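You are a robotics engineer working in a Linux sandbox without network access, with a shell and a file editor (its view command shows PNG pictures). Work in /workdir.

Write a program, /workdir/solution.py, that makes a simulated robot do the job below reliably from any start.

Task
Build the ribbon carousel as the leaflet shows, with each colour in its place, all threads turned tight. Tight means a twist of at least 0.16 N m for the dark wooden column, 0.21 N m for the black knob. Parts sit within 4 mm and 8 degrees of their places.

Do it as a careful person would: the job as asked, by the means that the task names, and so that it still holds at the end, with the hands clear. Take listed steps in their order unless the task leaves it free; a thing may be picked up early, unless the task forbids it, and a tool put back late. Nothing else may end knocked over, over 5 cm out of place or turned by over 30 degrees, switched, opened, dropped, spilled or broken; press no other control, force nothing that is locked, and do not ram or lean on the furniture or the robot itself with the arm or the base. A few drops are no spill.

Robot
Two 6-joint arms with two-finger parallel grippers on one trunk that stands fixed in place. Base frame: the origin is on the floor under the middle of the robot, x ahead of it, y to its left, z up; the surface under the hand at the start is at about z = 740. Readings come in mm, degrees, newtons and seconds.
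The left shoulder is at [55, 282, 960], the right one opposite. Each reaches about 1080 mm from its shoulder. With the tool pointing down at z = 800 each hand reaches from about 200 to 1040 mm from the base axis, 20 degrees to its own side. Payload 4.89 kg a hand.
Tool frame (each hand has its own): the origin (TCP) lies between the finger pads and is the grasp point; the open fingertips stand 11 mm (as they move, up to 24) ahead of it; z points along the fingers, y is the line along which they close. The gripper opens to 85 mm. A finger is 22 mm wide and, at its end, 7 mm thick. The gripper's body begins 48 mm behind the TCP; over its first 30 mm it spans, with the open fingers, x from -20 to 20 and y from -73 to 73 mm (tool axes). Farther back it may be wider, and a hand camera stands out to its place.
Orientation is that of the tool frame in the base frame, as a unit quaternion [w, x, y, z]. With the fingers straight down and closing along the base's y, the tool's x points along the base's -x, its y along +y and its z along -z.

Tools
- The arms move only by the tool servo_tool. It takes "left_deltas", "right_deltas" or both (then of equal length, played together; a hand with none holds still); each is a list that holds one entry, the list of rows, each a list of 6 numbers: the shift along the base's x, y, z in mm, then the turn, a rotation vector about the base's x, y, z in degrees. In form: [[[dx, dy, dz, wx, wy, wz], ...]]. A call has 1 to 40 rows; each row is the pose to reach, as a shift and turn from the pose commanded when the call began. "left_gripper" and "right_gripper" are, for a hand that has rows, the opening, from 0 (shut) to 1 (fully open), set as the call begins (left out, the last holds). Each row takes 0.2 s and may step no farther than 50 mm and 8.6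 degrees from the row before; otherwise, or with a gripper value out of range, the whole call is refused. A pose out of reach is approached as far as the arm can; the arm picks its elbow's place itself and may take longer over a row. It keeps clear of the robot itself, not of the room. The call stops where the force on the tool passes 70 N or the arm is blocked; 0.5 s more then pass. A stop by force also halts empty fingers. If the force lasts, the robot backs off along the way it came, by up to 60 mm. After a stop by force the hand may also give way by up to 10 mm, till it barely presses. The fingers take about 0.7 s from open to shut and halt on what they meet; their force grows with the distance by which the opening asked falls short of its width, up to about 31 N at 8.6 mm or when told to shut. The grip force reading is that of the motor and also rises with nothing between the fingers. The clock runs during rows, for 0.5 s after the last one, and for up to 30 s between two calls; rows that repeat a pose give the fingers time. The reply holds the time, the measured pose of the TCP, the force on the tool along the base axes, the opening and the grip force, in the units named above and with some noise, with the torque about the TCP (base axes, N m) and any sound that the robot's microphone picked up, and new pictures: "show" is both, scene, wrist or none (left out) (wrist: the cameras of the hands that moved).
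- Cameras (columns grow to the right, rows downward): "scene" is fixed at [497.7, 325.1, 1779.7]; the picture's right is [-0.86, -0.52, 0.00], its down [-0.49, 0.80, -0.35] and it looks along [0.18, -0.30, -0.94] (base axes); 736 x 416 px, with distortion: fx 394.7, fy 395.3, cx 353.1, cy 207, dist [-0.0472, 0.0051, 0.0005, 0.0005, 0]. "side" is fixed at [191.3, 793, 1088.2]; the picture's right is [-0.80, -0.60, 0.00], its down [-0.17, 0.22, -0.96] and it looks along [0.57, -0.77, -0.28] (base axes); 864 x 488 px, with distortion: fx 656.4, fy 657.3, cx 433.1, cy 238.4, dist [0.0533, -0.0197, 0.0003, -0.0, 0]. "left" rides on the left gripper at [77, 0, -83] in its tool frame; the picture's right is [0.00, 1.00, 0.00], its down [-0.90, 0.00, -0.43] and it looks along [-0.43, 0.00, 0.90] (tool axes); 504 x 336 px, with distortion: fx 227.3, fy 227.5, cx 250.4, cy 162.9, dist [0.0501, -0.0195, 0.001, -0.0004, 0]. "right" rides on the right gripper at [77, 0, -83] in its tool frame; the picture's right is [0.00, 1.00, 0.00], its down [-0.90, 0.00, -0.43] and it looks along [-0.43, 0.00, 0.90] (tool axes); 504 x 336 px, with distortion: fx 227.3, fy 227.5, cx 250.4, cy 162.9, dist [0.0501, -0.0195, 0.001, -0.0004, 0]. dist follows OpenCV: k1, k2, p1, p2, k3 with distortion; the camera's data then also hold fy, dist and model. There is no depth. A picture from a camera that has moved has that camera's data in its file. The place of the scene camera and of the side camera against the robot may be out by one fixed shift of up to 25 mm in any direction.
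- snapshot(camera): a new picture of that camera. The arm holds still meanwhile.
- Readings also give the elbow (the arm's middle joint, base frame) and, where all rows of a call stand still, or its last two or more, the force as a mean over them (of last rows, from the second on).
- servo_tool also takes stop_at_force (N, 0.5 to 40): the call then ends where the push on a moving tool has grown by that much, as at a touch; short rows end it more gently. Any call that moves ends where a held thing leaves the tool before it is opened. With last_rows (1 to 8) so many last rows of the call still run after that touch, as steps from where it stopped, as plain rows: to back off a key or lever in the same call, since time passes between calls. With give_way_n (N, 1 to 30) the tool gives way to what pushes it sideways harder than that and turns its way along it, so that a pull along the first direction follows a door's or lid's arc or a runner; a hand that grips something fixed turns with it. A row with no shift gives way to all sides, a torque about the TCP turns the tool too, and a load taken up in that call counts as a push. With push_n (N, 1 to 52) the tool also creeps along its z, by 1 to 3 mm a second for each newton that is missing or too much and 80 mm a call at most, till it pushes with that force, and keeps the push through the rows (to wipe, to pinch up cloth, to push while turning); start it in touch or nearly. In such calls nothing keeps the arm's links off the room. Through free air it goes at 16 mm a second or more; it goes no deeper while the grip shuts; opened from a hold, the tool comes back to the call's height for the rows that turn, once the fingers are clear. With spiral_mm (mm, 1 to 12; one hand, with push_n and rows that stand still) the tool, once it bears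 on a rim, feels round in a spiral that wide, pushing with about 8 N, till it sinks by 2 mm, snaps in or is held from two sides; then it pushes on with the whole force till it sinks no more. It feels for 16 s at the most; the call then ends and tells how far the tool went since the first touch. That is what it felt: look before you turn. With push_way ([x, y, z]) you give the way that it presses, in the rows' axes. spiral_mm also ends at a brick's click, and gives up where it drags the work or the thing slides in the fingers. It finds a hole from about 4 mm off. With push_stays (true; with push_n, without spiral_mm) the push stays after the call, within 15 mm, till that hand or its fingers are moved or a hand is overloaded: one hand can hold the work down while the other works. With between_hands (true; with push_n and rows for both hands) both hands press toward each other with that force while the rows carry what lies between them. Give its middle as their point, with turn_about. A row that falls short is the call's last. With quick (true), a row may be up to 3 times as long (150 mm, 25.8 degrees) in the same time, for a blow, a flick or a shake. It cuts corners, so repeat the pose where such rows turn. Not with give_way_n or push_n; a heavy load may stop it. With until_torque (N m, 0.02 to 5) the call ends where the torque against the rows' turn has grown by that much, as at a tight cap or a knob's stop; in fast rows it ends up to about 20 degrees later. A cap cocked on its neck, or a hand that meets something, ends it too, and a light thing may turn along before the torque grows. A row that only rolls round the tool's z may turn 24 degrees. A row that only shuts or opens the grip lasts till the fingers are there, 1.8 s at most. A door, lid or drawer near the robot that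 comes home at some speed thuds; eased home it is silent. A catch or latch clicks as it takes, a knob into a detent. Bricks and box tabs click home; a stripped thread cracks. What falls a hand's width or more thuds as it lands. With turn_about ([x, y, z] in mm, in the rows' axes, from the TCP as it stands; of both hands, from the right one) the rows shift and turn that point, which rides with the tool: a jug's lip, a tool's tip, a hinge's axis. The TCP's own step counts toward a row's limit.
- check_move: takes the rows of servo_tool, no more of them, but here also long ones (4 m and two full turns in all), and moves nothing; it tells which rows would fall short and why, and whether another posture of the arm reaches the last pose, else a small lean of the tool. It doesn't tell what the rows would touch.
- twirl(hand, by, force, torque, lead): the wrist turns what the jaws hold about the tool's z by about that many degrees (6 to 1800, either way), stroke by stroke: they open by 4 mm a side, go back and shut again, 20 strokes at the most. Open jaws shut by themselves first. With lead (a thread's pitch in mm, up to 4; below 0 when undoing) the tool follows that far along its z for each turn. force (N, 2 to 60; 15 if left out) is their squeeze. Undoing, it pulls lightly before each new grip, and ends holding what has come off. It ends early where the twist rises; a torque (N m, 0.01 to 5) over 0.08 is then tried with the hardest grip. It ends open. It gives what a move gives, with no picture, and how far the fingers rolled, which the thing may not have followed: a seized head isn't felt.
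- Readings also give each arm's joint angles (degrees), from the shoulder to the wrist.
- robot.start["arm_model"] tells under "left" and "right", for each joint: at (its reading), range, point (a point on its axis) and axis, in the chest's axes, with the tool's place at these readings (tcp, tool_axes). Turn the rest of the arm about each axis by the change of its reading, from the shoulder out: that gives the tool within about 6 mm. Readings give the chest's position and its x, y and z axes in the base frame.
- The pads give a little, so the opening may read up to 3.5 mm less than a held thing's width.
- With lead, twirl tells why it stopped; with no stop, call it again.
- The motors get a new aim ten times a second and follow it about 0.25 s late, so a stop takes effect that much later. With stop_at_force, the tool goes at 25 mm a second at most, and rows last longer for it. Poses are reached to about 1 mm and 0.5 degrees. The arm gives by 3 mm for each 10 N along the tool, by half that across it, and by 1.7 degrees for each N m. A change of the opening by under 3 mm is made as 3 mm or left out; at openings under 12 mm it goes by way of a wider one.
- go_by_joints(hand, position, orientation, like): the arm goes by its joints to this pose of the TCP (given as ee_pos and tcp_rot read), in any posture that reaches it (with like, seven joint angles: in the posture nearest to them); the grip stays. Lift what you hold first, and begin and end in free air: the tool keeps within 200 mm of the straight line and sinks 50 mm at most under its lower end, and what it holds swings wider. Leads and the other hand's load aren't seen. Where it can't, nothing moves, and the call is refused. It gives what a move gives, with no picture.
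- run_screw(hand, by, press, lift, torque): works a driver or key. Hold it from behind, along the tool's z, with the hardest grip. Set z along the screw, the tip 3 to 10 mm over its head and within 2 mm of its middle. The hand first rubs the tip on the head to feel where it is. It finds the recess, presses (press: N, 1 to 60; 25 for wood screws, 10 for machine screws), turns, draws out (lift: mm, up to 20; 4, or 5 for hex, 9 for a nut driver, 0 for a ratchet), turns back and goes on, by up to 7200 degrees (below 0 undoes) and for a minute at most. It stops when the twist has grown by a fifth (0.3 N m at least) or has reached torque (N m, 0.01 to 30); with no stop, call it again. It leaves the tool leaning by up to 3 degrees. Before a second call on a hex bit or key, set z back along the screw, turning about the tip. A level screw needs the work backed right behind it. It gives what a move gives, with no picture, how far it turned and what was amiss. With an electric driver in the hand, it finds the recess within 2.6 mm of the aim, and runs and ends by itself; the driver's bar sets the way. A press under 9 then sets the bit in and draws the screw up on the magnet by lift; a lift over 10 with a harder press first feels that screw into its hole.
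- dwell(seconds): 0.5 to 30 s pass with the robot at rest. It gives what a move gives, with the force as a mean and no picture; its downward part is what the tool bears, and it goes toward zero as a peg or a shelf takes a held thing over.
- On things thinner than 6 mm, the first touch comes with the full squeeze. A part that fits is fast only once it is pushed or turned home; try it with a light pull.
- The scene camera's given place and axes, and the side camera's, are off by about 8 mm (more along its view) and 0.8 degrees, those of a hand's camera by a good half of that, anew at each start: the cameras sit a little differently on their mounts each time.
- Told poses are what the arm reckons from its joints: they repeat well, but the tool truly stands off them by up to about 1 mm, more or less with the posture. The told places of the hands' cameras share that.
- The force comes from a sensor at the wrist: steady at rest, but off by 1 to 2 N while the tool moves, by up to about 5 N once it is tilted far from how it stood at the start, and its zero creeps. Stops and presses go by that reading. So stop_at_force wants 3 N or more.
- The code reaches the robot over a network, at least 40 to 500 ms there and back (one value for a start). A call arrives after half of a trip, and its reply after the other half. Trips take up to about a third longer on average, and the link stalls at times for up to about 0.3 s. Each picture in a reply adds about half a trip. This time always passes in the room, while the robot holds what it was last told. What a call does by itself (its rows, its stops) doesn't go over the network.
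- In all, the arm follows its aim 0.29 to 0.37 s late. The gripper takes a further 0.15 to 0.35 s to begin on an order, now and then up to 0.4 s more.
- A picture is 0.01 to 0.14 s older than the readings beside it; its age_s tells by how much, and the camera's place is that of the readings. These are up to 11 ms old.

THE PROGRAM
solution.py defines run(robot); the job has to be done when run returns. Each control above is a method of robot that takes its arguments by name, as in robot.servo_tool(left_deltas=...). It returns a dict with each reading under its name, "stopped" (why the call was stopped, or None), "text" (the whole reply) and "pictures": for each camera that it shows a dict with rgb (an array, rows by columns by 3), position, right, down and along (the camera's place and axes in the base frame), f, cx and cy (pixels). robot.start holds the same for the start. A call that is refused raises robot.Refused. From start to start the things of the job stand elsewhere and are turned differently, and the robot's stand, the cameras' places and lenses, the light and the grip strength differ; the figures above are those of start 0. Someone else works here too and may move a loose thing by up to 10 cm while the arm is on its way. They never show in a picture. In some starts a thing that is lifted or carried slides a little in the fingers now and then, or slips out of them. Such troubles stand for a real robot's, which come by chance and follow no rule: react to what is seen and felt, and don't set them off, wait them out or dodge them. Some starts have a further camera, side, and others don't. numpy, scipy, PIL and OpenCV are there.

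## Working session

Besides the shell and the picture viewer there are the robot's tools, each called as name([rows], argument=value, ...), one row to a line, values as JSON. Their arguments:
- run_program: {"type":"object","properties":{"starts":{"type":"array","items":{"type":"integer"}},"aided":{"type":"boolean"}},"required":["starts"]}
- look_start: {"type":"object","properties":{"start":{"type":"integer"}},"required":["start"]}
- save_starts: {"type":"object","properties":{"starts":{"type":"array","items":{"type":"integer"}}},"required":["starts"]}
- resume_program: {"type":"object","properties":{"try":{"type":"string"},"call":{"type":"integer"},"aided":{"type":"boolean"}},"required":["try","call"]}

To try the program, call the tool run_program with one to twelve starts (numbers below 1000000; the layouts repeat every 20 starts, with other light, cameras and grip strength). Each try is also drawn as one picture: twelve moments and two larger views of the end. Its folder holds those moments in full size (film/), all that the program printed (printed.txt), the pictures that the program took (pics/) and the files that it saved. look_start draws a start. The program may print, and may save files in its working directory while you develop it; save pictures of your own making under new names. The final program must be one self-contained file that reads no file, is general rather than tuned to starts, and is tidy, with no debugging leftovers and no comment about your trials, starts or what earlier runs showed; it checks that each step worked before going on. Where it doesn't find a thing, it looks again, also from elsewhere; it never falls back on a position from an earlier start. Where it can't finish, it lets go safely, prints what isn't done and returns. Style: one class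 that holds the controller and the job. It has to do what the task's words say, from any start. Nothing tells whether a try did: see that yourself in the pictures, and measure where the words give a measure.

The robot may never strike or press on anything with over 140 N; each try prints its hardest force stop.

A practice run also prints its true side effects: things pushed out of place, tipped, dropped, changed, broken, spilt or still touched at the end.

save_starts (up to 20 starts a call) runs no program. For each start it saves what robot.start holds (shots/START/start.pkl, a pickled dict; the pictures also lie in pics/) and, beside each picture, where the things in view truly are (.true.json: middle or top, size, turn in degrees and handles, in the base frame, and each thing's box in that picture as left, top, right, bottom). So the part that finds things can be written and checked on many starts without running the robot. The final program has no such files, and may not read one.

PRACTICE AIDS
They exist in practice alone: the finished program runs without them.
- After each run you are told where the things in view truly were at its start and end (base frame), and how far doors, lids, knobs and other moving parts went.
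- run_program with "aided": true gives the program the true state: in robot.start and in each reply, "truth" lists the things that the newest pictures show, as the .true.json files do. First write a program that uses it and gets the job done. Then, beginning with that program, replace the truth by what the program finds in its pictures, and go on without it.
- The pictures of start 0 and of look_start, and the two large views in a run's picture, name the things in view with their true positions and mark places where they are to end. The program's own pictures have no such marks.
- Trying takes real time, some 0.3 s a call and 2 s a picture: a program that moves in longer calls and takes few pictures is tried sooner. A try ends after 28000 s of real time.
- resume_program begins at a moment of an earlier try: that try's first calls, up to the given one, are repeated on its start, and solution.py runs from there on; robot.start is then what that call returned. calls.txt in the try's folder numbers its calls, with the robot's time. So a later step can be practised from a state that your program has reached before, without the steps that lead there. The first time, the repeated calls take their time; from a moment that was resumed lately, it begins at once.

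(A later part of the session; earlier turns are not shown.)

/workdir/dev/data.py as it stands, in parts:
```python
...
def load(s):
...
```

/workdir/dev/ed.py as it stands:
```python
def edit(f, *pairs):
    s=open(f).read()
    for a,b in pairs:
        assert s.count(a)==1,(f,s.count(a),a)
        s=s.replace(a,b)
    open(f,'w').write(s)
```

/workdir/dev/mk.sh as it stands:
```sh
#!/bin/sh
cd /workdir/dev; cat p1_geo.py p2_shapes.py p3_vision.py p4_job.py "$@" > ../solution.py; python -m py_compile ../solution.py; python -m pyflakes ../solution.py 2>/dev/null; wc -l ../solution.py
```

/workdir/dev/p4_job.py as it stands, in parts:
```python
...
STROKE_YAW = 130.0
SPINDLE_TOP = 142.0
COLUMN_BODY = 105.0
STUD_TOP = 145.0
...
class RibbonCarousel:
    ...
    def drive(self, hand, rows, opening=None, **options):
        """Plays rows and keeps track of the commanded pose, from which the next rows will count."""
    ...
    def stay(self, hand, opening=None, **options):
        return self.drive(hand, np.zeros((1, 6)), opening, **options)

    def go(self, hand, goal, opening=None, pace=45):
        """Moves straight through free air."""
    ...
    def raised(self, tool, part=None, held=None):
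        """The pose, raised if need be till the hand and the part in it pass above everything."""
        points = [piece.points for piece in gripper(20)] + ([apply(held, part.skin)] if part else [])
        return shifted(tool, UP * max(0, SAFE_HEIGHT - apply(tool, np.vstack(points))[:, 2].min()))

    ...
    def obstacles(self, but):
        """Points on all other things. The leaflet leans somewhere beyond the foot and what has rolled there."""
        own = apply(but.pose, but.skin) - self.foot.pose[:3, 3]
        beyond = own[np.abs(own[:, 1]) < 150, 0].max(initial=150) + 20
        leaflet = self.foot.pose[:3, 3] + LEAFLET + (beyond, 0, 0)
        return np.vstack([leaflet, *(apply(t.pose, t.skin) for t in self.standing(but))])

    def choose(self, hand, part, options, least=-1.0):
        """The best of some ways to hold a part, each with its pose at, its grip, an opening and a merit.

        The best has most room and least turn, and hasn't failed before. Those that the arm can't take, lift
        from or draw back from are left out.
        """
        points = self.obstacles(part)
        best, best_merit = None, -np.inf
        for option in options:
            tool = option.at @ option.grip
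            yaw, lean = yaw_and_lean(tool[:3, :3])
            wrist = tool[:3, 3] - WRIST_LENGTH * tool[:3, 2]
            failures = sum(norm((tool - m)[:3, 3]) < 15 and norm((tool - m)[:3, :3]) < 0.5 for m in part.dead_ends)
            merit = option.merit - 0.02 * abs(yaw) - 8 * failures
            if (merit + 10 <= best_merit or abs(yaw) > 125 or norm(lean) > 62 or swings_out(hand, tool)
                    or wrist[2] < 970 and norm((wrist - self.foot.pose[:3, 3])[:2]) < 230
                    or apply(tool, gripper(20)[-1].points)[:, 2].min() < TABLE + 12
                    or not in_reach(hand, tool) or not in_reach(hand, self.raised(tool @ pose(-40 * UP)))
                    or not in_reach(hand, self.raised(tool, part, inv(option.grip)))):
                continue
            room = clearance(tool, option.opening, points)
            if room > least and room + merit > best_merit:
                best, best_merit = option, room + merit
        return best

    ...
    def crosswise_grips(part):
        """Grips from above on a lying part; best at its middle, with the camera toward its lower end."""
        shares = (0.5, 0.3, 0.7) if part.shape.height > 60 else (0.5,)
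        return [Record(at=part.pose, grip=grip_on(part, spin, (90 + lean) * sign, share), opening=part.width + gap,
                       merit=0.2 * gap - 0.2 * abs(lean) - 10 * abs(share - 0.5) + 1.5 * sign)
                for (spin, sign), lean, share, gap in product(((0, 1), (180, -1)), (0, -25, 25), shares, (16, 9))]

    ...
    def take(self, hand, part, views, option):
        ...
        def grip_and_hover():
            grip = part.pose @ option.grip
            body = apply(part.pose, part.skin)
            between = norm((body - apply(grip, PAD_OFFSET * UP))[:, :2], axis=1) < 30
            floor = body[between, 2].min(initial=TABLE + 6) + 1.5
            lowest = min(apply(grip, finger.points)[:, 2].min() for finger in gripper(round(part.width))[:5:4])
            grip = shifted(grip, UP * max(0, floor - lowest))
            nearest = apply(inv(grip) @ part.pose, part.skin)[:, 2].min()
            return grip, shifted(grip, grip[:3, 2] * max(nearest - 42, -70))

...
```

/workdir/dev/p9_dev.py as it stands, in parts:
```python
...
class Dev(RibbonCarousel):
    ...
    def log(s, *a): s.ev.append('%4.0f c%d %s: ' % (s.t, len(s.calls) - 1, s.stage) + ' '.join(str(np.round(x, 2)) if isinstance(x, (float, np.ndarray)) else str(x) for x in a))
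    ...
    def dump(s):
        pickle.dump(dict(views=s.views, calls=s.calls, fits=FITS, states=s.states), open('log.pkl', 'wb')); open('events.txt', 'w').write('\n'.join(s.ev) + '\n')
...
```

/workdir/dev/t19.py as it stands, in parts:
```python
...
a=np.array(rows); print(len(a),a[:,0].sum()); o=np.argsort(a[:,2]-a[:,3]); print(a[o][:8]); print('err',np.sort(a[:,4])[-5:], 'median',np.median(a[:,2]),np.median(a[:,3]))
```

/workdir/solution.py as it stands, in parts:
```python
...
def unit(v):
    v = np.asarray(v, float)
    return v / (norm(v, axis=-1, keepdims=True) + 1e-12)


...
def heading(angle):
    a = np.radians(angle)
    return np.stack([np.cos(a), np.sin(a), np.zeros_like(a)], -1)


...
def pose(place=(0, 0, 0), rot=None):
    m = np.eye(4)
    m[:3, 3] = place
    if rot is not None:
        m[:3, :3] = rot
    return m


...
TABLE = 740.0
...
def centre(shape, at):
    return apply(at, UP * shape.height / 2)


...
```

View /workdir/view/c184b.png

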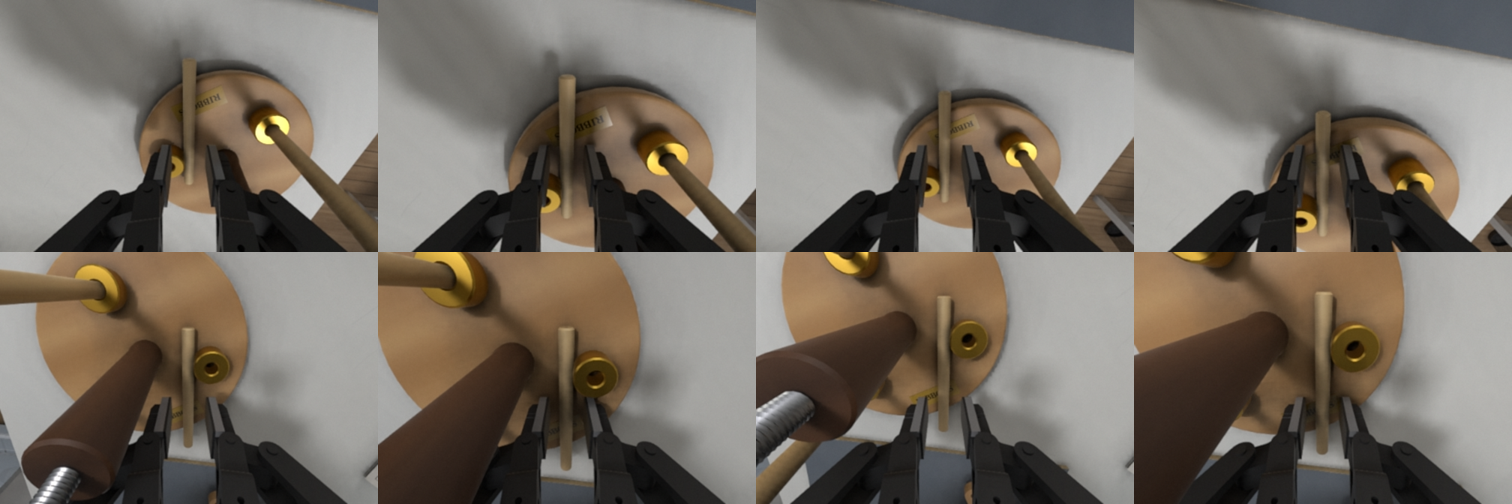

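```bash
cd /workdir/dev; cp p4_job.py p4_job.bak033; cat p9_drop.py; grep -n "PAD_OFFSET =\|^def fingertip" -A2 p2_shapes.py; grep -n "^def search" -A42 p3_vision.py; grep -n "^def on_its_side" -A12 p2_shapes.py; python - <<'EOF'
import json,numpy as np
for n in (242,248):
    d=json.load(open(f'/workdir/runs/033_start184/pics/{n}_right.json'))
    r,dn,al=[np.array(d[k]) for k in('right','down','along')]
    z=0.9*al-0.43*dn; x=-0.9*dn-0.43*al
    print(n,np.round(np.array(d['position'])-77*x+83*z))
EOF
awk '{printf "%s:%.1f ", $1, $2-p; p=$2}' ../runs/033_start184/calls.txt | tr ' ' '\n' | sed -n 212,224p | tr '\n' ' '
```

```text
class Drop(Dev):
    def __init__(s, robot):
        super().__init__(robot)
        s.rng = np.random.default_rng(int(abs(robot.start['left_ee_pos'][0] * 1000 + robot.start['right_ee_pos'][1] * 10)))
        n = [p.name for p in s.parts]; r = s.rng
        s.drops = {str(x): r.uniform(-0.15, 0.6) for x in [n[0], r.choice(n[1:12]), n[13]]}
    def look_at_foot(s, hand, yaw):
        if hand.load and hand.load.name in s.drops:
            part = hand.load; f = float(np.clip(s.drops.pop(part.name), 0, 1))
            s.go(hand, s.raised(hand.aim, part, hand.held))
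            place = s.foot.pose[:3, 3] + 27 * heading(yaw); a = hand.aim; goal = np.r_[place[:2], 1000]
            s.go(hand, pose(a[:3, 3] + f * (goal - a[:3, 3]), a[:3, :3]))
            s.log('DROP', f, (hand.tool @ hand.held)[:3, 3], 'foot', s.foot.pose[:2, 3])
            step = unit(goal - a[:3, 3]) * (40 if f < 0.9 else 0)
            s.drive(hand, [np.r_[step * k, 0, 0, 0] for k in (1, 2)], part.width + 12)
            s.stay(hand, 0)
        return super().look_at_foot(hand, yaw)
Dev = Drop
55:def search(shape, views, area, level, lying=False, most=4):
56-    """The likeliest distinct poses of a shape that rests at about this level, with their scores."""
57-    probes = shape.lying if lying else shape.probes
58-    step = float(np.clip(shape.radius / 6, 2.5, 7))
59-    cells = np.stack(np.meshgrid(np.arange(*area[0], step), np.arange(*area[1], step), [level]), -1).reshape(-1, 3)
60-    paint, _, points = probes[0]
61-    if lying:
62-        turns = lying_ways(range(0, 360, 6 if shape.height > 60 else 15))
63-        cells, middle, first = cells + UP * shape.radius, shape.height / 2, [(paint, 1, points * (1, 1, 0))]
64-    else:
65-        turns, middle, first = [spun(a) for a in shape.headings], 0, shape.rough or probes[:1]
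66-    rough = probe_scores(first, cells, np.tile(turns[0], (len(cells), 1, 1)), views, False)
67-    cells = cells[np.argsort(-rough)[:min(int((rough > 0.2).sum()), 90000 // len(turns))]]
68-    axes = np.tile(turns, (len(cells), 1, 1))
69-    centres = np.repeat(cells, len(turns), 0)
70-    places = centres - middle * axes[:, :, 2]
71-    scores = probe_scores(probes, places, axes, views, bool(shape.lying)) if len(cells) else np.zeros(0)
72-    found = []
73-    while len(found) < most and len(scores) and scores.max() > 0.2:
74-        best = scores.argmax()
75-        found.append((float(scores[best]), pose(places[best], axes[best])))
76-        scores[norm(centres - centres[best], axis=1) < max(shape.radius, 30)] = 0
77-    return found
78-
79-
80-def bare_places(views, places):
81-    """Those places round which one of the views shows only white table, with a margin toward its near edge."""
82-    patches = places[:, None] + np.vstack([circle(radius, 0, 16) for radius in (10, 25, 42)] + [(-65, 0, 0)])
83-    bare = np.zeros(len(places), bool)
84-    for view in views:
85-        white = view.hsv[2] * view.free * (view.hsv[1] < 0.2)
86-        patch = sample(white, project(view, patches))
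87-        bare |= patch.min(1) > 0.8 * np.maximum(patch.max(1), np.percentile(white, 90))
88-    return places[bare]
89-
90-
91-def crossing(part, points, eye):
92-    """Where the lines from the points (at 0) to the eye (at 1) enter and leave a lump."""
93-    depth = points @ part.planes[:, :3].T + part.planes[:, 3]
94-    slope = part.planes[:, :3] @ eye + part.planes[:, 3] - depth
95-    at = -depth / np.where(np.abs(slope) < 1e-9, 1e-9, slope)
96-    return np.where(slope < 0, at, -9).max(1), np.where(slope >= 0, at, 9).min(1)
97-
166:def on_its_side(at):
167-    """The same pose of a round thing, rolled so that its y axis is level and its x axis points down."""
168-    return pose(at[:3, 3], spun(bearing(at[:3, 2])) @ turn((0, tilt(at), 0)))
169-
170-
171-def around(point, reach=140):
172-    return tuple((c - reach, c + reach) for c in point[:2])
173-
174-
175-def grip_on(part, spin, pitch, share=None):
176-    """The tool's pose in a part's frame, at the usual pinch or at a share of its height.
177-
178-    With pitch, the fingers slant away from the camera's side.
242 [ 739. -344.  862.]
248 [721. -98. 948.]
212:2.3 213:1.3 214:1.0 215:1.7 216:1.0 217:3.4 218:1.0 219:2.3 220:1.9 221:1.4 222:1.0 223:7.2 224:5.3 
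```

```bash
cd /workdir/dev; python - <<'EOF'
from ed import edit
edit('p4_job.py',
('''SPINDLE_TOP = 142.0
''','''FOOT_TOP = 20.0
SPINDLE_TOP = 142.0
'''),
('''    def choose(self, hand, part, options, least=-1.0):
''','''    def on_foot(self, part):
        return norm((centre(part.shape, part.pose) - self.foot.pose[:3, 3])[:2]) < self.foot.shape.radius

    def choose(self, hand, part, options, least=-1.0):
'''),
('''        points = self.obstacles(part)
        best, best_merit''','''        points = self.obstacles(part)
        if self.on_foot(part) and not hand.load:
            points = points[points[:, 2] > TABLE + FOOT_TOP + 1]
        best, best_merit'''),
('''shares = (0.5, 0.3, 0.7) if''','''shares = (0.5, 0.3, 0.7, 0.12, 0.88) if'''),
('''min(initial=TABLE + 6) + 1.5''','''min(initial=TABLE + (FOOT_TOP if self.on_foot(part) else 6)) + 1.5'''))
EOF
cat > p9_drop2.py <<'EOF'

class Drop(Dev):
    def __init__(s, robot):
        super().__init__(robot)
        s.rng = np.random.default_rng(int(abs(robot.start['left_ee_pos'][0] * 1000 + robot.start['right_ee_pos'][1] * 10)))
        n = [p.name for p in s.parts]; r = s.rng
        s.drops = {str(x): r.uniform(0.6, 1.0) for x in [r.choice(n[2:4]), r.choice(n[4:12])]}
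    def look_at_foot(s, hand, yaw):
        if hand.load and hand.load.name in s.drops:
            part = hand.load; f = float(np.clip(s.drops.pop(part.name), 0, 1))
            s.go(hand, s.raised(hand.aim, part, hand.held))
            place = s.foot.pose[:3, 3] + 27 * heading(yaw); a = hand.aim; goal = np.r_[place[:2], 1000]
            s.go(hand, pose(a[:3, 3] + f * (goal - a[:3, 3]), a[:3, :3]))
            s.log('DROP', f, (hand.tool @ hand.held)[:3, 3], 'foot', s.foot.pose[:2, 3])
            step = unit(goal - a[:3, 3]) * (25 if f < 0.85 else 0)
            s.drive(hand, [np.r_[step * k, 0, 0, 0] for k in (1, 2)], part.width + 12)
            s.stay(hand, 0)
        return super().look_at_foot(hand, yaw)
    def mount(s, part):
        if not s.drops and part.name not in s.__dict__.setdefault('begun', set()): raise SystemExit
        s.__dict__.setdefault('begun', set()).add(part.name)
        super().mount(part)
Dev = Drop
def run(robot):
    d = Dev(robot)
    try: d.run()
    except SystemExit: print('RECOVERED ALL')
    finally: d.dump()
EOF
sh mk.sh p9_dev.py p9_drop2.py
```

```text
1514 ../solution.py
```

run_program(starts=[250,251,252,253,254,255,256,257,258,259,260,264], aided=true)

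```text
start 250: the program ran to its end; ended at 756 s after 349 calls; force stops 0; side effects: none; picture: runs/034_start250/film.png
truly, at the start (base frame, mm): carousel foot middle [733.0, -63.0, 758.0], turned 16.0 degrees; wooden spindle middle [535.0, -405.0, 807.0], turned -90.0 degrees; wooden spindle middle [610.0, -405.0, 807.0], turned -90.0 degrees; wooden spindle middle [685.0, -405.0, 807.0], turned -90.0 degrees; purple ribbon spool middle [717.0, 452.0, 765.0], turned -96.0 degrees; yellow ribbon spool middle [761.0, 238.0, 765.0], turned 84.0 degrees; red ribbon spool middle [655.0, 233.0, 761.0], turned -90.0 degrees; teal ribbon spool middle [493.0, 362.0, 760.0], turned 172.0 degrees; pink ribbon spool middle [636.0, 403.0, 756.0], turned -117.0 degrees; blue ribbon spool middle [618.0, 315.0, 761.0], turned -11.0 degrees; orange ribbon spool middle [722.0, 317.0, 760.0], turned 22.0 degrees; green ribbon spool middle [505.0, 193.0, 756.0], turned 123.0 degrees; three-armed cover middle [744.0, -280.0, 760.0], turned -90.0 degrees; dark wooden column middle [595.0, -325.0, 808.0], turned -90.0 degrees; black knob middle [623.0, -247.0, 758.0], turned 98.0 degrees; ribbon spool board middle [655.0, 315.0, 743.0], turned -90.0 degrees
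truly, at the end (base frame, mm): carousel foot middle [732.0, -63.0, 758.0], turned 16.0 degrees; wooden spindle middle [695.0, -102.0, 821.0], turned 152.0 degrees; wooden spindle middle [785.0, -76.0, 821.0], turned -88.0 degrees; wooden spindle middle [717.0, -11.0, 821.0], turned -74.0 degrees; purple ribbon spool middle [717.0, -12.0, 797.0], turned -5.0 degrees; yellow ribbon spool middle [761.0, 238.0, 765.0], turned 84.0 degrees; red ribbon spool middle [695.0, -102.0, 791.0], turned -74.0 degrees; teal ribbon spool middle [493.0, 362.0, 760.0], turned 172.0 degrees; pink ribbon spool middle [636.0, 403.0, 756.0], turned -117.0 degrees; blue ribbon spool middle [784.0, -77.0, 791.0], turned -12.0 degrees; orange ribbon spool middle [722.0, 317.0, 760.0], turned 22.0 degrees; green ribbon spool middle [505.0, 193.0, 756.0], turned 123.0 degrees; three-armed cover middle [744.0, -280.0, 760.0], turned -90.0 degrees; dark wooden column middle [732.0, -63.0, 823.0], turned -89.0 degrees; black knob middle [623.0, -247.0, 758.0], turned 97.0 degrees; ribbon carousel leaflet middle [999.0, -30.0, 873.0], turned -95.0 degrees
truly, parts that move: closet door slides from 0 (shut) to 880 (open) mm: 880 at the start, 880 to 880 on the way, 880 at the end
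Trouble: the left spindle left the fingers.
Trouble: the purple spool left the fingers.
RECOVERED ALL

start 251: the program ran to its end; ended at 1211 s after 674 calls; force stops 0; side effects: none; picture: runs/034_start251/film.png
truly, at the start (base frame, mm): carousel foot middle [678.0, 82.0, 758.0], turned -110.0 degrees; wooden spindle middle [585.0, -305.0, 807.0], turned -90.0 degrees; wooden spindle middle [660.0, -305.0, 807.0], turned -90.0 degrees; wooden spindle middle [735.0, -305.0, 807.0], turned -90.0 degrees; purple ribbon spool middle [565.0, 328.0, 767.0], turned -39.0 degrees; yellow ribbon spool middle [745.0, 511.0, 765.0], turned 28.0 degrees; red ribbon spool middle [664.0, 335.0, 761.0], turned -168.0 degrees; teal ribbon spool middle [572.0, 531.0, 760.0], turned 7.0 degrees; pink ribbon spool middle [803.0, 345.0, 756.0], turned 52.0 degrees; blue ribbon spool middle [716.0, 418.0, 761.0], turned -141.0 degrees; orange ribbon spool middle [788.0, 433.0, 760.0], turned 179.0 degrees; green ribbon spool middle [654.0, 532.0, 756.0], turned 31.0 degrees; three-armed cover middle [794.0, -180.0, 760.0], turned -90.0 degrees; dark wooden column middle [645.0, -225.0, 808.0], turned -90.0 degrees; black knob middle [576.0, -64.0, 755.0], turned -167.0 degrees; ribbon spool board middle [701.0, 418.0, 743.0], turned -92.0 degrees
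truly, at the end (base frame, mm): carousel foot middle [678.0, 82.0, 758.0], turned -111.0 degrees; wooden spindle middle [730.0, 63.0, 821.0], turned -102.0 degrees; wooden spindle middle [636.0, 48.0, 821.0], turned -56.0 degrees; wooden spindle middle [669.0, 136.0, 821.0], turned -80.0 degrees; purple ribbon spool middle [730.0, 63.0, 797.0], turned -46.0 degrees; yellow ribbon spool middle [731.0, 62.0, 837.0], turned -12.0 degrees; red ribbon spool middle [669.0, 136.0, 791.0], turned 159.0 degrees; teal ribbon spool middle [669.0, 135.0, 820.0], turned -27.0 degrees; pink ribbon spool middle [702.0, 73.0, 879.0], turned 54.0 degrees; blue ribbon spool middle [636.0, 49.0, 791.0], turned -129.0 degrees; orange ribbon spool middle [637.0, 48.0, 820.0], turned -171.0 degrees; green ribbon spool middle [637.0, 48.0, 844.0], turned 26.0 degrees; three-armed cover middle [794.0, -180.0, 760.0], turned -90.0 degrees; dark wooden column middle [678.0, 82.0, 823.0], turned -96.0 degrees; black knob middle [576.0, -64.0, 755.0], turned -167.0 degrees; closet door middle [577.0, -616.0, 1056.0], slid to 880.0 (shut 0.0, open 880.0)
truly, parts that move: closet door slides from 0 (shut) to 880 (open) mm: 880 at the start, 880 to 880 on the way, 880 at the end
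Trouble: the right spindle left the fingers.
Trouble: the left hand did not get where it should.
Trouble: the yellow spool left the fingers.
Trouble: the pink spool left the fingers.
Trouble: the pink spool is nowhere to be seen.
Trouble: the pink spool is nowhere to be seen.
Trouble: the pink spool is nowhere to be seen.
Trouble: the pink spool is nowhere to be seen.
Trouble: the pink spool is nowhere to be seen.
Trouble: the pink spool is nowhere to be seen.
Trouble: the pink spool is nowhere to be seen.
Not done: pink spool, cover, black knob.

start 252: the program ran to its end; ended at 740 s after 339 calls; force stops 0; side effects: none; picture: runs/034_start252/film.png
truly, at the start (base frame, mm): carousel foot middle [615.0, 48.0, 758.0], turned -175.0 degrees; wooden spindle middle [522.0, -299.0, 807.0], turned -91.0 degrees; wooden spindle middle [597.0, -300.0, 807.0], turned -91.0 degrees; wooden spindle middle [672.0, -302.0, 807.0], turned -91.0 degrees; purple ribbon spool middle [584.0, 433.0, 767.0], turned -95.0 degrees; yellow ribbon spool middle [764.0, 510.0, 765.0], turned -123.0 degrees; red ribbon spool middle [607.0, 329.0, 761.0], turned 140.0 degrees; teal ribbon spool middle [544.0, 533.0, 760.0], turned 2.0 degrees; pink ribbon spool middle [652.0, 483.0, 756.0], turned -177.0 degrees; blue ribbon spool middle [655.0, 415.0, 761.0], turned -90.0 degrees; orange ribbon spool middle [730.0, 361.0, 760.0], turned 47.0 degrees; green ribbon spool middle [509.0, 335.0, 756.0], turned -86.0 degrees; three-armed cover middle [733.0, -178.0, 760.0], turned -91.0 degrees; dark wooden column middle [584.0, -220.0, 808.0], turned -91.0 degrees; black knob middle [567.0, -169.0, 758.0], turned 43.0 degrees; carousel parts board middle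 [644.0, -211.0, 751.0], turned -91.0 degrees
truly, at the end (base frame, mm): carousel foot middle [614.0, 48.0, 758.0], turned -175.0 degrees; wooden spindle middle [659.0, 79.0, 821.0], turned -88.0 degrees; wooden spindle middle [638.0, 84.0, 765.0], turned 178.0 degrees; wooden spindle middle [619.0, -5.0, 821.0], turned -87.0 degrees; purple ribbon spool middle [584.0, 433.0, 767.0], turned -95.0 degrees; yellow ribbon spool middle [764.0, 510.0, 765.0], turned -123.0 degrees; red ribbon spool middle [607.0, 329.0, 761.0], turned 140.0 degrees; teal ribbon spool middle [544.0, 533.0, 760.0], turned 2.0 degrees; pink ribbon spool middle [652.0, 483.0, 756.0], turned -177.0 degrees; blue ribbon spool middle [655.0, 415.0, 761.0], turned -90.0 degrees; orange ribbon spool middle [730.0, 361.0, 760.0], turned 47.0 degrees; green ribbon spool middle [509.0, 335.0, 756.0], turned -86.0 degrees; three-armed cover middle [733.0, -178.0, 760.0], turned -91.0 degrees; dark wooden column middle [614.0, 48.0, 823.0], turned -87.0 degrees; black knob middle [567.0, -169.0, 758.0], turned 43.0 degrees; closet door middle [527.0, -616.0, 1056.0], slid to 880.0 (shut 0.0, open 880.0)
truly, parts that move: closet door slides from 0 (shut) to 880 (open) mm: 880 at the start, 880 to 880 on the way, 880 at the end
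Trouble: the right spindle left the fingers.
Trouble: the fingers did not get round the right spindle.
Trouble: something is in the way to the right spindle.
Trouble: the fingers did not get round the right spindle.
Trouble: the right spindle has moved.
Trouble: the fingers did not get round the right spindle.
Trouble: the fingers did not get round the right spindle.
Trouble: something is in the way to the right spindle.
Not done: right spindle, blue spool, red spool, purple spool, orange spool, teal spool, yellow spool, green spool, pink spool, cover, black knob.

start 253: the program ran to its end; ended at 1391 s after 696 calls; force stops 0; side effects: none; picture: runs/034_start253/film.png
truly, at the start (base frame, mm): carousel foot middle [664.0, 100.0, 758.0], turned -174.0 degrees; wooden spindle middle [582.0, -271.0, 807.0], turned -95.0 degrees; wooden spindle middle [657.0, -278.0, 807.0], turned -95.0 degrees; wooden spindle middle [732.0, -285.0, 807.0], turned -95.0 degrees; purple ribbon spool middle [543.0, 487.0, 767.0], turned -81.0 degrees; yellow ribbon spool middle [786.0, 494.0, 765.0], turned 101.0 degrees; red ribbon spool middle [665.0, 329.0, 761.0], turned 95.0 degrees; teal ribbon spool middle [626.0, 536.0, 760.0], turned -10.0 degrees; pink ribbon spool middle [705.0, 497.0, 756.0], turned -90.0 degrees; blue ribbon spool middle [669.0, 410.0, 761.0], turned 141.0 degrees; orange ribbon spool middle [817.0, 362.0, 760.0], turned 180.0 degrees; green ribbon spool middle [535.0, 285.0, 755.0], turned 140.0 degrees; three-armed cover middle [802.0, -167.0, 760.0], turned -95.0 degrees; dark wooden column middle [650.0, -197.0, 808.0], turned -95.0 degrees; black knob middle [555.0, -95.0, 758.0], turned 144.0 degrees; carousel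 parts board middle [710.0, -193.0, 751.0], turned -95.0 degrees
truly, at the end (base frame, mm): carousel foot middle [670.0, 105.0, 758.0], turned -175.0 degrees; wooden spindle middle [621.0, 127.0, 821.0], turned -91.0 degrees; wooden spindle middle [675.0, 51.0, 821.0], turned -91.0 degrees; wooden spindle middle [714.0, 136.0, 821.0], turned 13.0 degrees; purple ribbon spool middle [674.0, 51.0, 797.0], turned -119.0 degrees; yellow ribbon spool middle [674.0, 50.0, 837.0], turned 62.0 degrees; red ribbon spool middle [714.0, 135.0, 791.0], turned 106.0 degrees; teal ribbon spool middle [714.0, 136.0, 820.0], turned 1.0 degrees; pink ribbon spool middle [713.0, 135.0, 844.0], turned 119.0 degrees; blue ribbon spool middle [621.0, 127.0, 791.0], turned 145.0 degrees; orange ribbon spool middle [621.0, 127.0, 820.0], turned -175.0 degrees; green ribbon spool middle [621.0, 127.0, 844.0], turned 145.0 degrees; three-armed cover middle [802.0, -167.0, 760.0], turned -95.0 degrees; dark wooden column middle [670.0, 105.0, 823.0], turned -91.0 degrees; black knob middle [555.0, -95.0, 758.0], turned 144.0 degrees; closet door middle [577.0, -616.0, 1056.0], slid to 880.0 (shut 0.0, open 880.0)
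truly, parts that move: closet door slides from 0 (shut) to 880 (open) mm: 880 at the start, 880 to 880 on the way, 880 at the end
Trouble: the left spindle left the fingers.
Trouble: the rows must be a list of 1 to 40 entries.
Trouble: the left spindle would not go into its place.
Trouble: the left spindle would not go into its place.
Trouble: the left spindle would not go into its place.
Trouble: the left spindle would not go into its place.
Trouble: the pink spool left the fingers.
RECOVERED ALL

start 254: the program ran to its end; ended at 499 s after 241 calls; force stops 0; side effects: none; picture: runs/034_start254/film.png
truly, at the start (base frame, mm): carousel foot middle [601.0, 81.0, 758.0], turned -41.0 degrees; wooden spindle middle [539.0, -279.0, 807.0], turned -91.0 degrees; wooden spindle middle [614.0, -281.0, 807.0], turned -91.0 degrees; wooden spindle middle [689.0, -283.0, 807.0], turned -91.0 degrees; purple ribbon spool middle [491.0, 457.0, 767.0], turned 20.0 degrees; yellow ribbon spool middle [742.0, 338.0, 765.0], turned 77.0 degrees; red ribbon spool middle [655.0, 333.0, 761.0], turned -90.0 degrees; teal ribbon spool middle [719.0, 548.0, 759.0], turned -96.0 degrees; pink ribbon spool middle [621.0, 486.0, 756.0], turned -54.0 degrees; blue ribbon spool middle [655.0, 415.0, 761.0], turned -90.0 degrees; orange ribbon spool middle [727.0, 473.0, 760.0], turned -147.0 degrees; green ribbon spool middle [534.0, 285.0, 755.0], turned 115.0 degrees; three-armed cover middle [751.0, -159.0, 760.0], turned -91.0 degrees; dark wooden column middle [601.0, -201.0, 808.0], turned -91.0 degrees; black knob middle [628.0, -102.0, 758.0], turned -5.0 degrees; ribbon spool board middle [655.0, 415.0, 743.0], turned -90.0 degrees
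truly, at the end (base frame, mm): carousel foot middle [601.0, 81.0, 758.0], turned -41.0 degrees; wooden spindle middle [905.0, 59.0, 745.0], turned -10.0 degrees; wooden spindle middle [614.0, -281.0, 807.0], turned -91.0 degrees; wooden spindle middle [636.0, 121.0, 821.0], turned -88.0 degrees; purple ribbon spool middle [491.0, 457.0, 767.0], turned 20.0 degrees; yellow ribbon spool middle [742.0, 338.0, 765.0], turned 77.0 degrees; red ribbon spool middle [655.0, 333.0, 761.0], turned -90.0 degrees; teal ribbon spool middle [719.0, 548.0, 759.0], turned -96.0 degrees; pink ribbon spool middle [621.0, 486.0, 756.0], turned -54.0 degrees; blue ribbon spool middle [655.0, 415.0, 761.0], turned -90.0 degrees; orange ribbon spool middle [727.0, 473.0, 760.0], turned -147.0 degrees; green ribbon spool middle [534.0, 285.0, 755.0], turned 115.0 degrees; three-armed cover middle [751.0, -159.0, 760.0], turned -91.0 degrees; dark wooden column middle [601.0, 81.0, 823.0], turned -88.0 degrees; black knob middle [628.0, -102.0, 758.0], turned -5.0 degrees; closet door middle [527.0, -616.0, 1056.0], slid to 880.0 (shut 0.0, open 880.0)
truly, parts that move: closet door slides from 0 (shut) to 880 (open) mm: 880 at the start, 880 to 880 on the way, 880 at the end
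Trouble: the left spindle left the fingers.
Trouble: the fingers did not get round the left spindle.
Trouble: the left spindle is out of reach.
Trouble: the left spindle is out of reach.
Trouble: the left spindle is out of reach.
Trouble: the left spindle is out of reach.
Trouble: the left spindle is out of reach.
Trouble: the left spindle is out of reach.
Not done: left spindle, right spindle, blue spool, red spool, purple spool, orange spool, teal spool, yellow spool, green spool, pink spool, cover, black knob.

start 255: the program ran to its end; ended at 855 s after 452 calls; force stops 0; side effects: none; picture: runs/034_start255/film.png
truly, at the start (base frame, mm): carousel foot middle [574.0, 104.0, 758.0], turned 53.0 degrees; wooden spindle middle [485.0, -305.0, 807.0], turned -90.0 degrees; wooden spindle middle [560.0, -305.0, 807.0], turned -90.0 degrees; wooden spindle middle [635.0, -305.0, 807.0], turned -90.0 degrees; purple ribbon spool middle [515.0, 407.0, 767.0], turned -80.0 degrees; yellow ribbon spool middle [715.0, 507.0, 765.0], turned -49.0 degrees; red ribbon spool middle [605.0, 333.0, 761.0], turned -90.0 degrees; teal ribbon spool middle [429.0, 317.0, 758.0], turned 71.0 degrees; pink ribbon spool middle [564.0, 503.0, 756.0], turned 82.0 degrees; blue ribbon spool middle [605.0, 415.0, 761.0], turned -90.0 degrees; orange ribbon spool middle [708.0, 383.0, 760.0], turned -169.0 degrees; green ribbon spool middle [500.0, 333.0, 756.0], turned -90.0 degrees; three-armed cover middle [694.0, -180.0, 760.0], turned -90.0 degrees; dark wooden column middle [545.0, -225.0, 808.0], turned -90.0 degrees; black knob middle [717.0, -270.0, 758.0], turned 5.0 degrees; ribbon spool board middle [605.0, 415.0, 743.0], turned -90.0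 degrees
truly, at the end (base frame, mm): carousel foot middle [574.0, 104.0, 758.0], turned 53.0 degrees; wooden spindle middle [567.0, 50.0, 821.0], turned -67.0 degrees; wooden spindle middle [600.0, 86.0, 821.0], turned -90.0 degrees; wooden spindle middle [531.0, 136.0, 821.0], turned -97.0 degrees; purple ribbon spool middle [515.0, 407.0, 767.0], turned -80.0 degrees; yellow ribbon spool middle [715.0, 507.0, 765.0], turned -49.0 degrees; red ribbon spool middle [605.0, 333.0, 761.0], turned -90.0 degrees; teal ribbon spool middle [429.0, 317.0, 758.0], turned 71.0 degrees; pink ribbon spool middle [564.0, 503.0, 756.0], turned 82.0 degrees; blue ribbon spool middle [605.0, 415.0, 761.0], turned -90.0 degrees; orange ribbon spool middle [708.0, 383.0, 760.0], turned -169.0 degrees; green ribbon spool middle [500.0, 333.0, 756.0], turned -90.0 degrees; three-armed cover middle [694.0, -180.0, 760.0], turned -90.0 degrees; dark wooden column middle [574.0, 104.0, 823.0], turned -97.0 degrees; black knob middle [717.0, -270.0, 758.0], turned 5.0 degrees; closet door middle [477.0, -616.0, 1056.0], slid to 880.0 (shut 0.0, open 880.0)
truly, parts that move: closet door slides from 0 (shut) to 880 (open) mm: 880 at the start, 880 to 880 on the way, 880 at the end
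Trouble: the left spindle left the fingers.
Trouble: the left spindle could not be made out.
Trouble: the fingers did not get round the left spindle.
Trouble: the fingers did not get round the right spindle.
Trouble: the fingers did not get round the right spindle.
Trouble: the right spindle could not be made out.
Trouble: the fingers did not get round the right spindle.
Trouble: the fingers did not get round the right spindle.
Trouble: the fingers did not get round the right spindle.
Trouble: the fingers did not get round the right spindle.
Trouble: the fingers did not get round the right spindle.
Not done: right spindle, blue spool, red spool, purple spool, orange spool, teal spool, yellow spool, green spool, pink spool, cover, black knob.

start 256: the program ran to its end; ended at 1162 s after 538 calls; force stops 0; side effects: none; picture: runs/034_start256/film.png
truly, at the start (base frame, mm): carousel foot middle [773.0, -17.0, 758.0], turned -155.0 degrees; wooden spindle middle [664.0, -394.0, 807.0], turned -85.0 degrees; wooden spindle middle [739.0, -387.0, 807.0], turned -85.0 degrees; wooden spindle middle [814.0, -380.0, 807.0], turned -85.0 degrees; purple ribbon spool middle [582.0, 204.0, 766.0], turned -114.0 degrees; yellow ribbon spool middle [827.0, 404.0, 765.0], turned -175.0 degrees; red ribbon spool middle [755.0, 233.0, 761.0], turned -90.0 degrees; teal ribbon spool middle [582.0, 381.0, 759.0], turned 94.0 degrees; pink ribbon spool middle [697.0, 308.0, 756.0], turned -83.0 degrees; blue ribbon spool middle [823.0, 309.0, 761.0], turned 86.0 degrees; orange ribbon spool middle [848.0, 229.0, 760.0], turned 36.0 degrees; green ribbon spool middle [682.0, 183.0, 755.0], turned 14.0 degrees; three-armed cover middle [861.0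, -251.0, 760.0], turned -85.0 degrees; dark wooden column middle [717.0, -309.0, 808.0], turned -85.0 degrees; black knob middle [757.0, -181.0, 758.0], turned -131.0 degrees; carousel parts board middle [775.0, -294.0, 751.0], turned -85.0 degrees
truly, at the end (base frame, mm): carousel foot middle [772.0, -18.0, 758.0], turned -155.0 degrees; wooden spindle middle [795.0, -67.0, 821.0], turned -90.0 degrees; wooden spindle middle [803.0, 26.0, 821.0], turned -26.0 degrees; wooden spindle middle [718.0, -14.0, 821.0], turned -80.0 degrees; purple ribbon spool middle [794.0, -68.0, 797.0], turned -163.0 degrees; yellow ribbon spool middle [795.0, -67.0, 837.0], turned -114.0 degrees; red ribbon spool middle [803.0, 26.0, 791.0], turned -65.0 degrees; teal ribbon spool middle [804.0, 26.0, 820.0], turned 104.0 degrees; pink ribbon spool middle [697.0, 308.0, 756.0], turned -83.0 degrees; blue ribbon spool middle [719.0, -14.0, 791.0], turned 80.0 degrees; orange ribbon spool middle [718.0, -13.0, 820.0], turned 31.0 degrees; green ribbon spool middle [682.0, 183.0, 755.0], turned 14.0 degrees; three-armed cover middle [860.0, -251.0, 760.0], turned -85.0 degrees; dark wooden column middle [772.0, -18.0, 823.0], turned -90.0 degrees; black knob middle [757.0, -181.0, 758.0], turned -131.0 degrees; ribbon carousel leaflet middle [1083.0, 29.0, 873.0], turned -87.0 degrees
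truly, parts that move: closet door slides from 0 (shut) to 880 (open) mm: 880 at the start, 880 to 880 on the way, 880 at the end
Trouble: the left spindle left the fingers.
Trouble: the right spindle would not go into its place.
Trouble: the right spindle would not go into its place.
Trouble: the yellow spool left the fingers.
RECOVERED ALL

start 257: the program ran to its end; ended at 588 s after 312 calls; force stops 0; side effects: none; picture: runs/034_start257/film.png
truly, at the start (base frame, mm): carousel foot middle [598.0, 76.0, 758.0], turned 59.0 degrees; wooden spindle middle [548.0, -348.0, 807.0], turned -85.0 degrees; wooden spindle middle [623.0, -341.0, 807.0], turned -85.0 degrees; wooden spindle middle [697.0, -335.0, 807.0], turned -85.0 degrees; purple ribbon spool middle [569.0, 384.0, 767.0], turned 145.0 degrees; yellow ribbon spool middle [723.0, 460.0, 765.0], turned 58.0 degrees; red ribbon spool middle [623.0, 275.0, 761.0], turned -69.0 degrees; teal ribbon spool middle [567.0, 461.0, 760.0], turned 2.0 degrees; pink ribbon spool middle [646.0, 444.0, 756.0], turned -178.0 degrees; blue ribbon spool middle [665.0, 357.0, 761.0], turned -92.0 degrees; orange ribbon spool middle [768.0, 306.0, 760.0], turned 71.0 degrees; green ribbon spool middle [487.0, 259.0, 754.0], turned -118.0 degrees; three-armed cover middle [745.0, -206.0, 760.0], turned -85.0 degrees; dark wooden column middle [601.0, -263.0, 808.0], turned -85.0 degrees; black knob middle [508.0, -141.0, 758.0], turned -22.0 degrees; carousel parts board middle [660.0, -248.0, 751.0], turned -85.0 degrees
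truly, at the end (base frame, mm): carousel foot middle [598.0, 76.0, 758.0], turned 59.0 degrees; wooden spindle middle [666.0, -293.0, 751.0], turned 65.0 degrees; wooden spindle middle [598.0, 22.0, 821.0], turned -86.0 degrees; wooden spindle middle [552.0, 104.0, 821.0], turned -85.0 degrees; purple ribbon spool middle [569.0, 384.0, 767.0], turned 145.0 degrees; yellow ribbon spool middle [723.0, 460.0, 765.0], turned 58.0 degrees; red ribbon spool middle [623.0, 275.0, 761.0], turned -69.0 degrees; teal ribbon spool middle [567.0, 461.0, 760.0], turned 2.0 degrees; pink ribbon spool middle [646.0, 444.0, 756.0], turned -178.0 degrees; blue ribbon spool middle [665.0, 357.0, 761.0], turned -92.0 degrees; orange ribbon spool middle [768.0, 306.0, 760.0], turned 71.0 degrees; green ribbon spool middle [487.0, 259.0, 754.0], turned -118.0 degrees; three-armed cover middle [745.0, -206.0, 760.0], turned -85.0 degrees; dark wooden column middle [598.0, 76.0, 823.0], turned -86.0 degrees; black knob middle [508.0, -141.0, 758.0], turned -22.0 degrees; closet door middle [527.0, -666.0, 1056.0], slid to 880.0 (shut 0.0, open 880.0)
truly, parts that move: closet door slides from 0 (shut) to 880 (open) mm: 880 at the start, 880 to 880 on the way, 880 at the end
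Trouble: the right spindle left the fingers.
Trouble: the right spindle has moved.
Trouble: the rows must be a list of 1 to 40 entries.
Trouble: the rows must be a list of 1 to 40 entries.
Trouble: the rows must be a list of 1 to 40 entries.
Trouble: the rows must be a list of 1 to 40 entries.
Trouble: the rows must be a list of 1 to 40 entries.
Trouble: the rows must be a list of 1 to 40 entries.
Not done: right spindle, blue spool, red spool, purple spool, orange spool, teal spool, yellow spool, green spool, pink spool, cover, black knob.

start 258: the program ran to its end; ended at 1087 s after 460 calls; force stops 0; side effects: none; picture: runs/034_start258/film.png
truly, at the start (base frame, mm): carousel foot middle [699.0, 93.0, 758.0], turned -110.0 degrees; wooden spindle middle [539.0, -298.0, 807.0], turned -93.0 degrees; wooden spindle middle [614.0, -301.0, 807.0], turned -93.0 degrees; wooden spindle middle [688.0, -305.0, 807.0], turned -93.0 degrees; purple ribbon spool middle [539.0, 460.0, 767.0], turned 2.0 degrees; yellow ribbon spool middle [711.0, 489.0, 765.0], turned 87.0 degrees; red ribbon spool middle [723.0, 325.0, 761.0], turned 3.0 degrees; teal ribbon spool middle [555.0, 526.0, 760.0], turned -92.0 degrees; pink ribbon spool middle [625.0, 527.0, 756.0], turned -160.0 degrees; blue ribbon spool middle [638.0, 420.0, 761.0], turned 69.0 degrees; orange ribbon spool middle [753.0, 416.0, 760.0], turned 136.0 degrees; green ribbon spool middle [565.0, 286.0, 755.0], turned 69.0 degrees; three-armed cover middle [753.0, -183.0, 760.0], turned -93.0 degrees; dark wooden column middle [603.0, -221.0, 808.0], turned -93.0 degrees; black knob middle [489.0, -343.0, 752.0], turned 124.0 degrees; carousel parts board middle [663.0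, -214.0, 751.0], turned -93.0 degrees
truly, at the end (base frame, mm): carousel foot middle [699.0, 93.0, 758.0], turned -110.0 degrees; wooden spindle middle [727.0, 103.0, 765.0], turned -30.0 degrees; wooden spindle middle [690.0, 146.0, 821.0], turned -84.0 degrees; wooden spindle middle [750.0, 74.0, 821.0], turned -98.0 degrees; purple ribbon spool middle [539.0, 460.0, 767.0], turned 2.0 degrees; yellow ribbon spool middle [711.0, 489.0, 765.0], turned 87.0 degrees; red ribbon spool middle [723.0, 325.0, 761.0], turned 3.0 degrees; teal ribbon spool middle [555.0, 526.0, 760.0], turned -92.0 degrees; pink ribbon spool middle [625.0, 527.0, 756.0], turned -160.0 degrees; blue ribbon spool middle [638.0, 420.0, 761.0], turned 69.0 degrees; orange ribbon spool middle [753.0, 416.0, 760.0], turned 136.0 degrees; green ribbon spool middle [565.0, 286.0, 755.0], turned 69.0 degrees; three-armed cover middle [753.0, -183.0, 760.0], turned -93.0 degrees; dark wooden column middle [699.0, 93.0, 823.0], turned -98.0 degrees; black knob middle [489.0, -343.0, 752.0], turned 124.0 degrees; closet door middle [527.0, -616.0, 1056.0], slid to 880.0 (shut 0.0, open 880.0)
truly, parts that move: closet door slides from 0 (shut) to 880 (open) mm: 880 at the start, 880 to 880 on the way, 880 at the end
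Trouble: the left spindle left the fingers.
Trouble: the right spindle could not be made out.
Trouble: the fingers missed the right spindle.
Trouble: the fingers missed the right spindle.
Trouble: the fingers did not get round the right spindle.
Trouble: the fingers missed the right spindle.
Trouble: the fingers missed the right spindle.
Trouble: the fingers missed the right spindle.
Trouble: the right spindle has moved.
Not done: right spindle, blue spool, red spool, purple spool, orange spool, teal spool, yellow spool, green spool, pink spool, cover, black knob.

start 259: the program ran to its end; ended at 691 s after 332 calls; force stops 0; side effects: none; picture: runs/034_start259/film.png
truly, at the start (base frame, mm): carousel foot middle [627.0, 50.0, 758.0], turned 149.0 degrees; wooden spindle middle [507.0, -326.0, 807.0], turned -86.0 degrees; wooden spindle middle [582.0, -320.0, 807.0], turned -86.0 degrees; wooden spindle middle [657.0, -315.0, 807.0], turned -86.0 degrees; purple ribbon spool middle [526.0, 464.0, 767.0], turned 22.0 degrees; yellow ribbon spool middle [625.0, 373.0, 765.0], turned -90.0 degrees; red ribbon spool middle [705.0, 291.0, 761.0], turned -51.0 degrees; teal ribbon spool middle [444.0, 472.0, 760.0], turned 54.0 degrees; pink ribbon spool middle [605.0, 447.0, 756.0], turned -90.0 degrees; blue ribbon spool middle [585.0, 287.0, 761.0], turned -117.0 degrees; orange ribbon spool middle [702.0, 396.0, 760.0], turned 178.0 degrees; green ribbon spool middle [452.0, 273.0, 756.0], turned 134.0 degrees; three-armed cover middle [706.0, -186.0, 760.0], turned -86.0 degrees; dark wooden column middle [561.0, -242.0, 808.0], turned -86.0 degrees; black knob middle [434.0, -316.0, 755.0], turned 93.0 degrees; carousel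 parts board middle [620.0, -227.0, 751.0], turned -86.0 degrees
truly, at the end (base frame, mm): carousel foot middle [627.0, 50.0, 758.0], turned 148.0 degrees; wooden spindle middle [681.0, 48.0, 821.0], turned 108.0 degrees; wooden spindle middle [601.0, 97.0, 821.0], turned -102.0 degrees; wooden spindle middle [599.0, 4.0, 821.0], turned -72.0 degrees; purple ribbon spool middle [526.0, 464.0, 767.0], turned 22.0 degrees; yellow ribbon spool middle [625.0, 373.0, 765.0], turned -90.0 degrees; red ribbon spool middle [681.0, 47.0, 791.0], turned -47.0 degrees; teal ribbon spool middle [444.0, 472.0, 760.0], turned 54.0 degrees; pink ribbon spool middle [605.0, 447.0, 756.0], turned -90.0 degrees; blue ribbon spool middle [601.0, 97.0, 791.0], turned -132.0 degrees; orange ribbon spool middle [702.0, 396.0, 760.0], turned 178.0 degrees; green ribbon spool middle [452.0, 273.0, 756.0], turned 134.0 degrees; three-armed cover middle [706.0, -186.0, 760.0], turned -86.0 degrees; dark wooden column middle [627.0, 50.0, 823.0], turned -87.0 degrees; black knob middle [434.0, -316.0, 755.0], turned 93.0 degrees; ribbon carousel leaflet middle [964.0, 46.0, 873.0], turned -87.0 degrees
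truly, parts that move: closet door slides from 0 (shut) to 880 (open) mm: 880 at the start, 880 to 880 on the way, 880 at the end
Trouble: the left spindle left the fingers.
Trouble: the red spool left the fingers.
RECOVERED ALL

start 260: the program ran to its end; ended at 881 s after 409 calls; force stops 0; side effects: none; picture: runs/034_start260/film.png
truly, at the start (base frame, mm): carousel foot middle [711.0, 71.0, 758.0], turned -91.0 degrees; wooden spindle middle [579.0, -282.0, 807.0], turned -100.0 degrees; wooden spindle middle [653.0, -294.0, 807.0], turned -100.0 degrees; wooden spindle middle [727.0, -307.0, 807.0], turned -100.0 degrees; purple ribbon spool middle [637.0, 382.0, 767.0], turned -96.0 degrees; yellow ribbon spool middle [665.0, 467.0, 765.0], turned -40.0 degrees; red ribbon spool middle [705.0, 283.0, 761.0], turned -90.0 degrees; teal ribbon spool middle [529.0, 375.0, 758.0], turned -135.0 degrees; pink ribbon spool middle [780.0, 290.0, 756.0], turned -53.0 degrees; blue ribbon spool middle [742.0, 451.0, 761.0], turned -8.0 degrees; orange ribbon spool middle [810.0, 365.0, 760.0], turned -90.0 degrees; green ribbon spool middle [586.0, 232.0, 755.0], turned -35.0 degrees; three-armed cover middle [806.0, -193.0, 760.0], turned -100.0 degrees; dark wooden column middle [652.0, -213.0, 808.0], turned -100.0 degrees; black knob middle [578.0, -398.0, 752.0], turned 91.0 degrees; carousel parts board middle [712.0, -213.0, 751.0], turned -100.0 degrees
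truly, at the end (base frame, mm): carousel foot middle [711.0, 71.0, 758.0], turned -91.0 degrees; wooden spindle middle [745.0, 103.0, 765.0], turned 159.0 degrees; wooden spindle middle [765.0, 70.0, 821.0], turned -101.0 degrees; wooden spindle middle [685.0, 118.0, 821.0], turned -100.0 degrees; purple ribbon spool middle [637.0, 382.0, 767.0], turned -96.0 degrees; yellow ribbon spool middle [665.0, 467.0, 765.0], turned -40.0 degrees; red ribbon spool middle [705.0, 283.0, 761.0], turned -90.0 degrees; teal ribbon spool middle [529.0, 375.0, 758.0], turned -135.0 degrees; pink ribbon spool middle [780.0, 290.0, 756.0], turned -53.0 degrees; blue ribbon spool middle [742.0, 451.0, 761.0], turned -8.0 degrees; orange ribbon spool middle [810.0, 365.0, 760.0], turned -90.0 degrees; green ribbon spool middle [586.0, 232.0, 755.0], turned -35.0 degrees; three-armed cover middle [806.0, -193.0, 760.0], turned -100.0 degrees; dark wooden column middle [711.0, 71.0, 823.0], turned -100.0 degrees; black knob middle [578.0, -398.0, 752.0], turned 91.0 degrees; closet door middle [577.0, -666.0, 1056.0], slid to 880.0 (shut 0.0, open 880.0)
truly, parts that move: closet door slides from 0 (shut) to 880 (open) mm: 880 at the start, 880 to 880 on the way, 880 at the end
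Trouble: the right spindle left the fingers.
Trouble: the right spindle is nowhere to be seen.
Trouble: the right spindle is nowhere to be seen.
Trouble: the right spindle is nowhere to be seen.
Trouble: the right spindle is nowhere to be seen.
Trouble: the right spindle could not be made out.
Trouble: the fingers did not get round the right spindle.
Trouble: the right spindle could not be made out.
Not done: right spindle, blue spool, red spool, purple spool, orange spool, teal spool, yellow spool, green spool, pink spool, cover, black knob.

start 264: the program ran to its end; ended at 632 s after 337 calls; force stops 0; side effects: none; picture: runs/034_start264/film.png
truly, at the start (base frame, mm): carousel foot middle [651.0, 14.0, 758.0], turned 34.0 degrees; wooden spindle middle [587.0, -342.0, 807.0], turned -91.0 degrees; wooden spindle middle [662.0, -343.0, 807.0], turned -91.0 degrees; wooden spindle middle [737.0, -344.0, 807.0], turned -91.0 degrees; purple ribbon spool middle [623.0, 272.0, 767.0], turned -22.0 degrees; yellow ribbon spool middle [807.0, 422.0, 765.0], turned -13.0 degrees; red ribbon spool middle [701.0, 289.0, 761.0], turned -88.0 degrees; teal ribbon spool middle [574.0, 481.0, 760.0], turned 72.0 degrees; pink ribbon spool middle [657.0, 462.0, 756.0], turned 137.0 degrees; blue ribbon spool middle [698.0, 371.0, 761.0], turned -88.0 degrees; orange ribbon spool middle [769.0, 349.0, 760.0], turned -179.0 degrees; green ribbon spool middle [529.0, 312.0, 755.0], turned 98.0 degrees; three-armed cover middle [798.0, -220.0, 760.0], turned -91.0 degrees; dark wooden column middle [649.0, -262.0, 808.0], turned -91.0 degrees; black knob middle [798.0, -321.0, 758.0], turned 129.0 degrees; carousel parts board middle [709.0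, -253.0, 751.0], turned -91.0 degrees
truly, at the end (base frame, mm): carousel foot middle [651.0, 14.0, 758.0], turned 34.0 degrees; wooden spindle middle [705.0, 18.0, 821.0], turned -86.0 degrees; wooden spindle middle [622.0, 59.0, 821.0], turned -102.0 degrees; wooden spindle middle [627.0, -34.0, 821.0], turned 61.0 degrees; purple ribbon spool middle [623.0, 272.0, 767.0], turned -22.0 degrees; yellow ribbon spool middle [807.0, 422.0, 765.0], turned -13.0 degrees; red ribbon spool middle [628.0, -35.0, 791.0], turned 45.0 degrees; teal ribbon spool middle [574.0, 481.0, 760.0], turned 72.0 degrees; pink ribbon spool middle [657.0, 462.0, 756.0], turned 137.0 degrees; blue ribbon spool middle [705.0, 19.0, 791.0], turned -88.0 degrees; orange ribbon spool middle [769.0, 349.0, 760.0], turned -179.0 degrees; green ribbon spool middle [529.0, 312.0, 755.0], turned 98.0 degrees; three-armed cover middle [798.0, -220.0, 760.0], turned -91.0 degrees; dark wooden column middle [651.0, 14.0, 823.0], turned -87.0 degrees; black knob middle [798.0, -321.0, 758.0], turned 129.0 degrees; closet door middle [577.0, -666.0, 1056.0], slid to 880.0 (shut 0.0, open 880.0)
truly, parts that move: closet door slides from 0 (shut) to 880 (open) mm: 880 at the start, 880 to 880 on the way, 880 at the end
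Trouble: the left spindle left the fingers.
Trouble: the red spool left the fingers.
RECOVERED ALL
```

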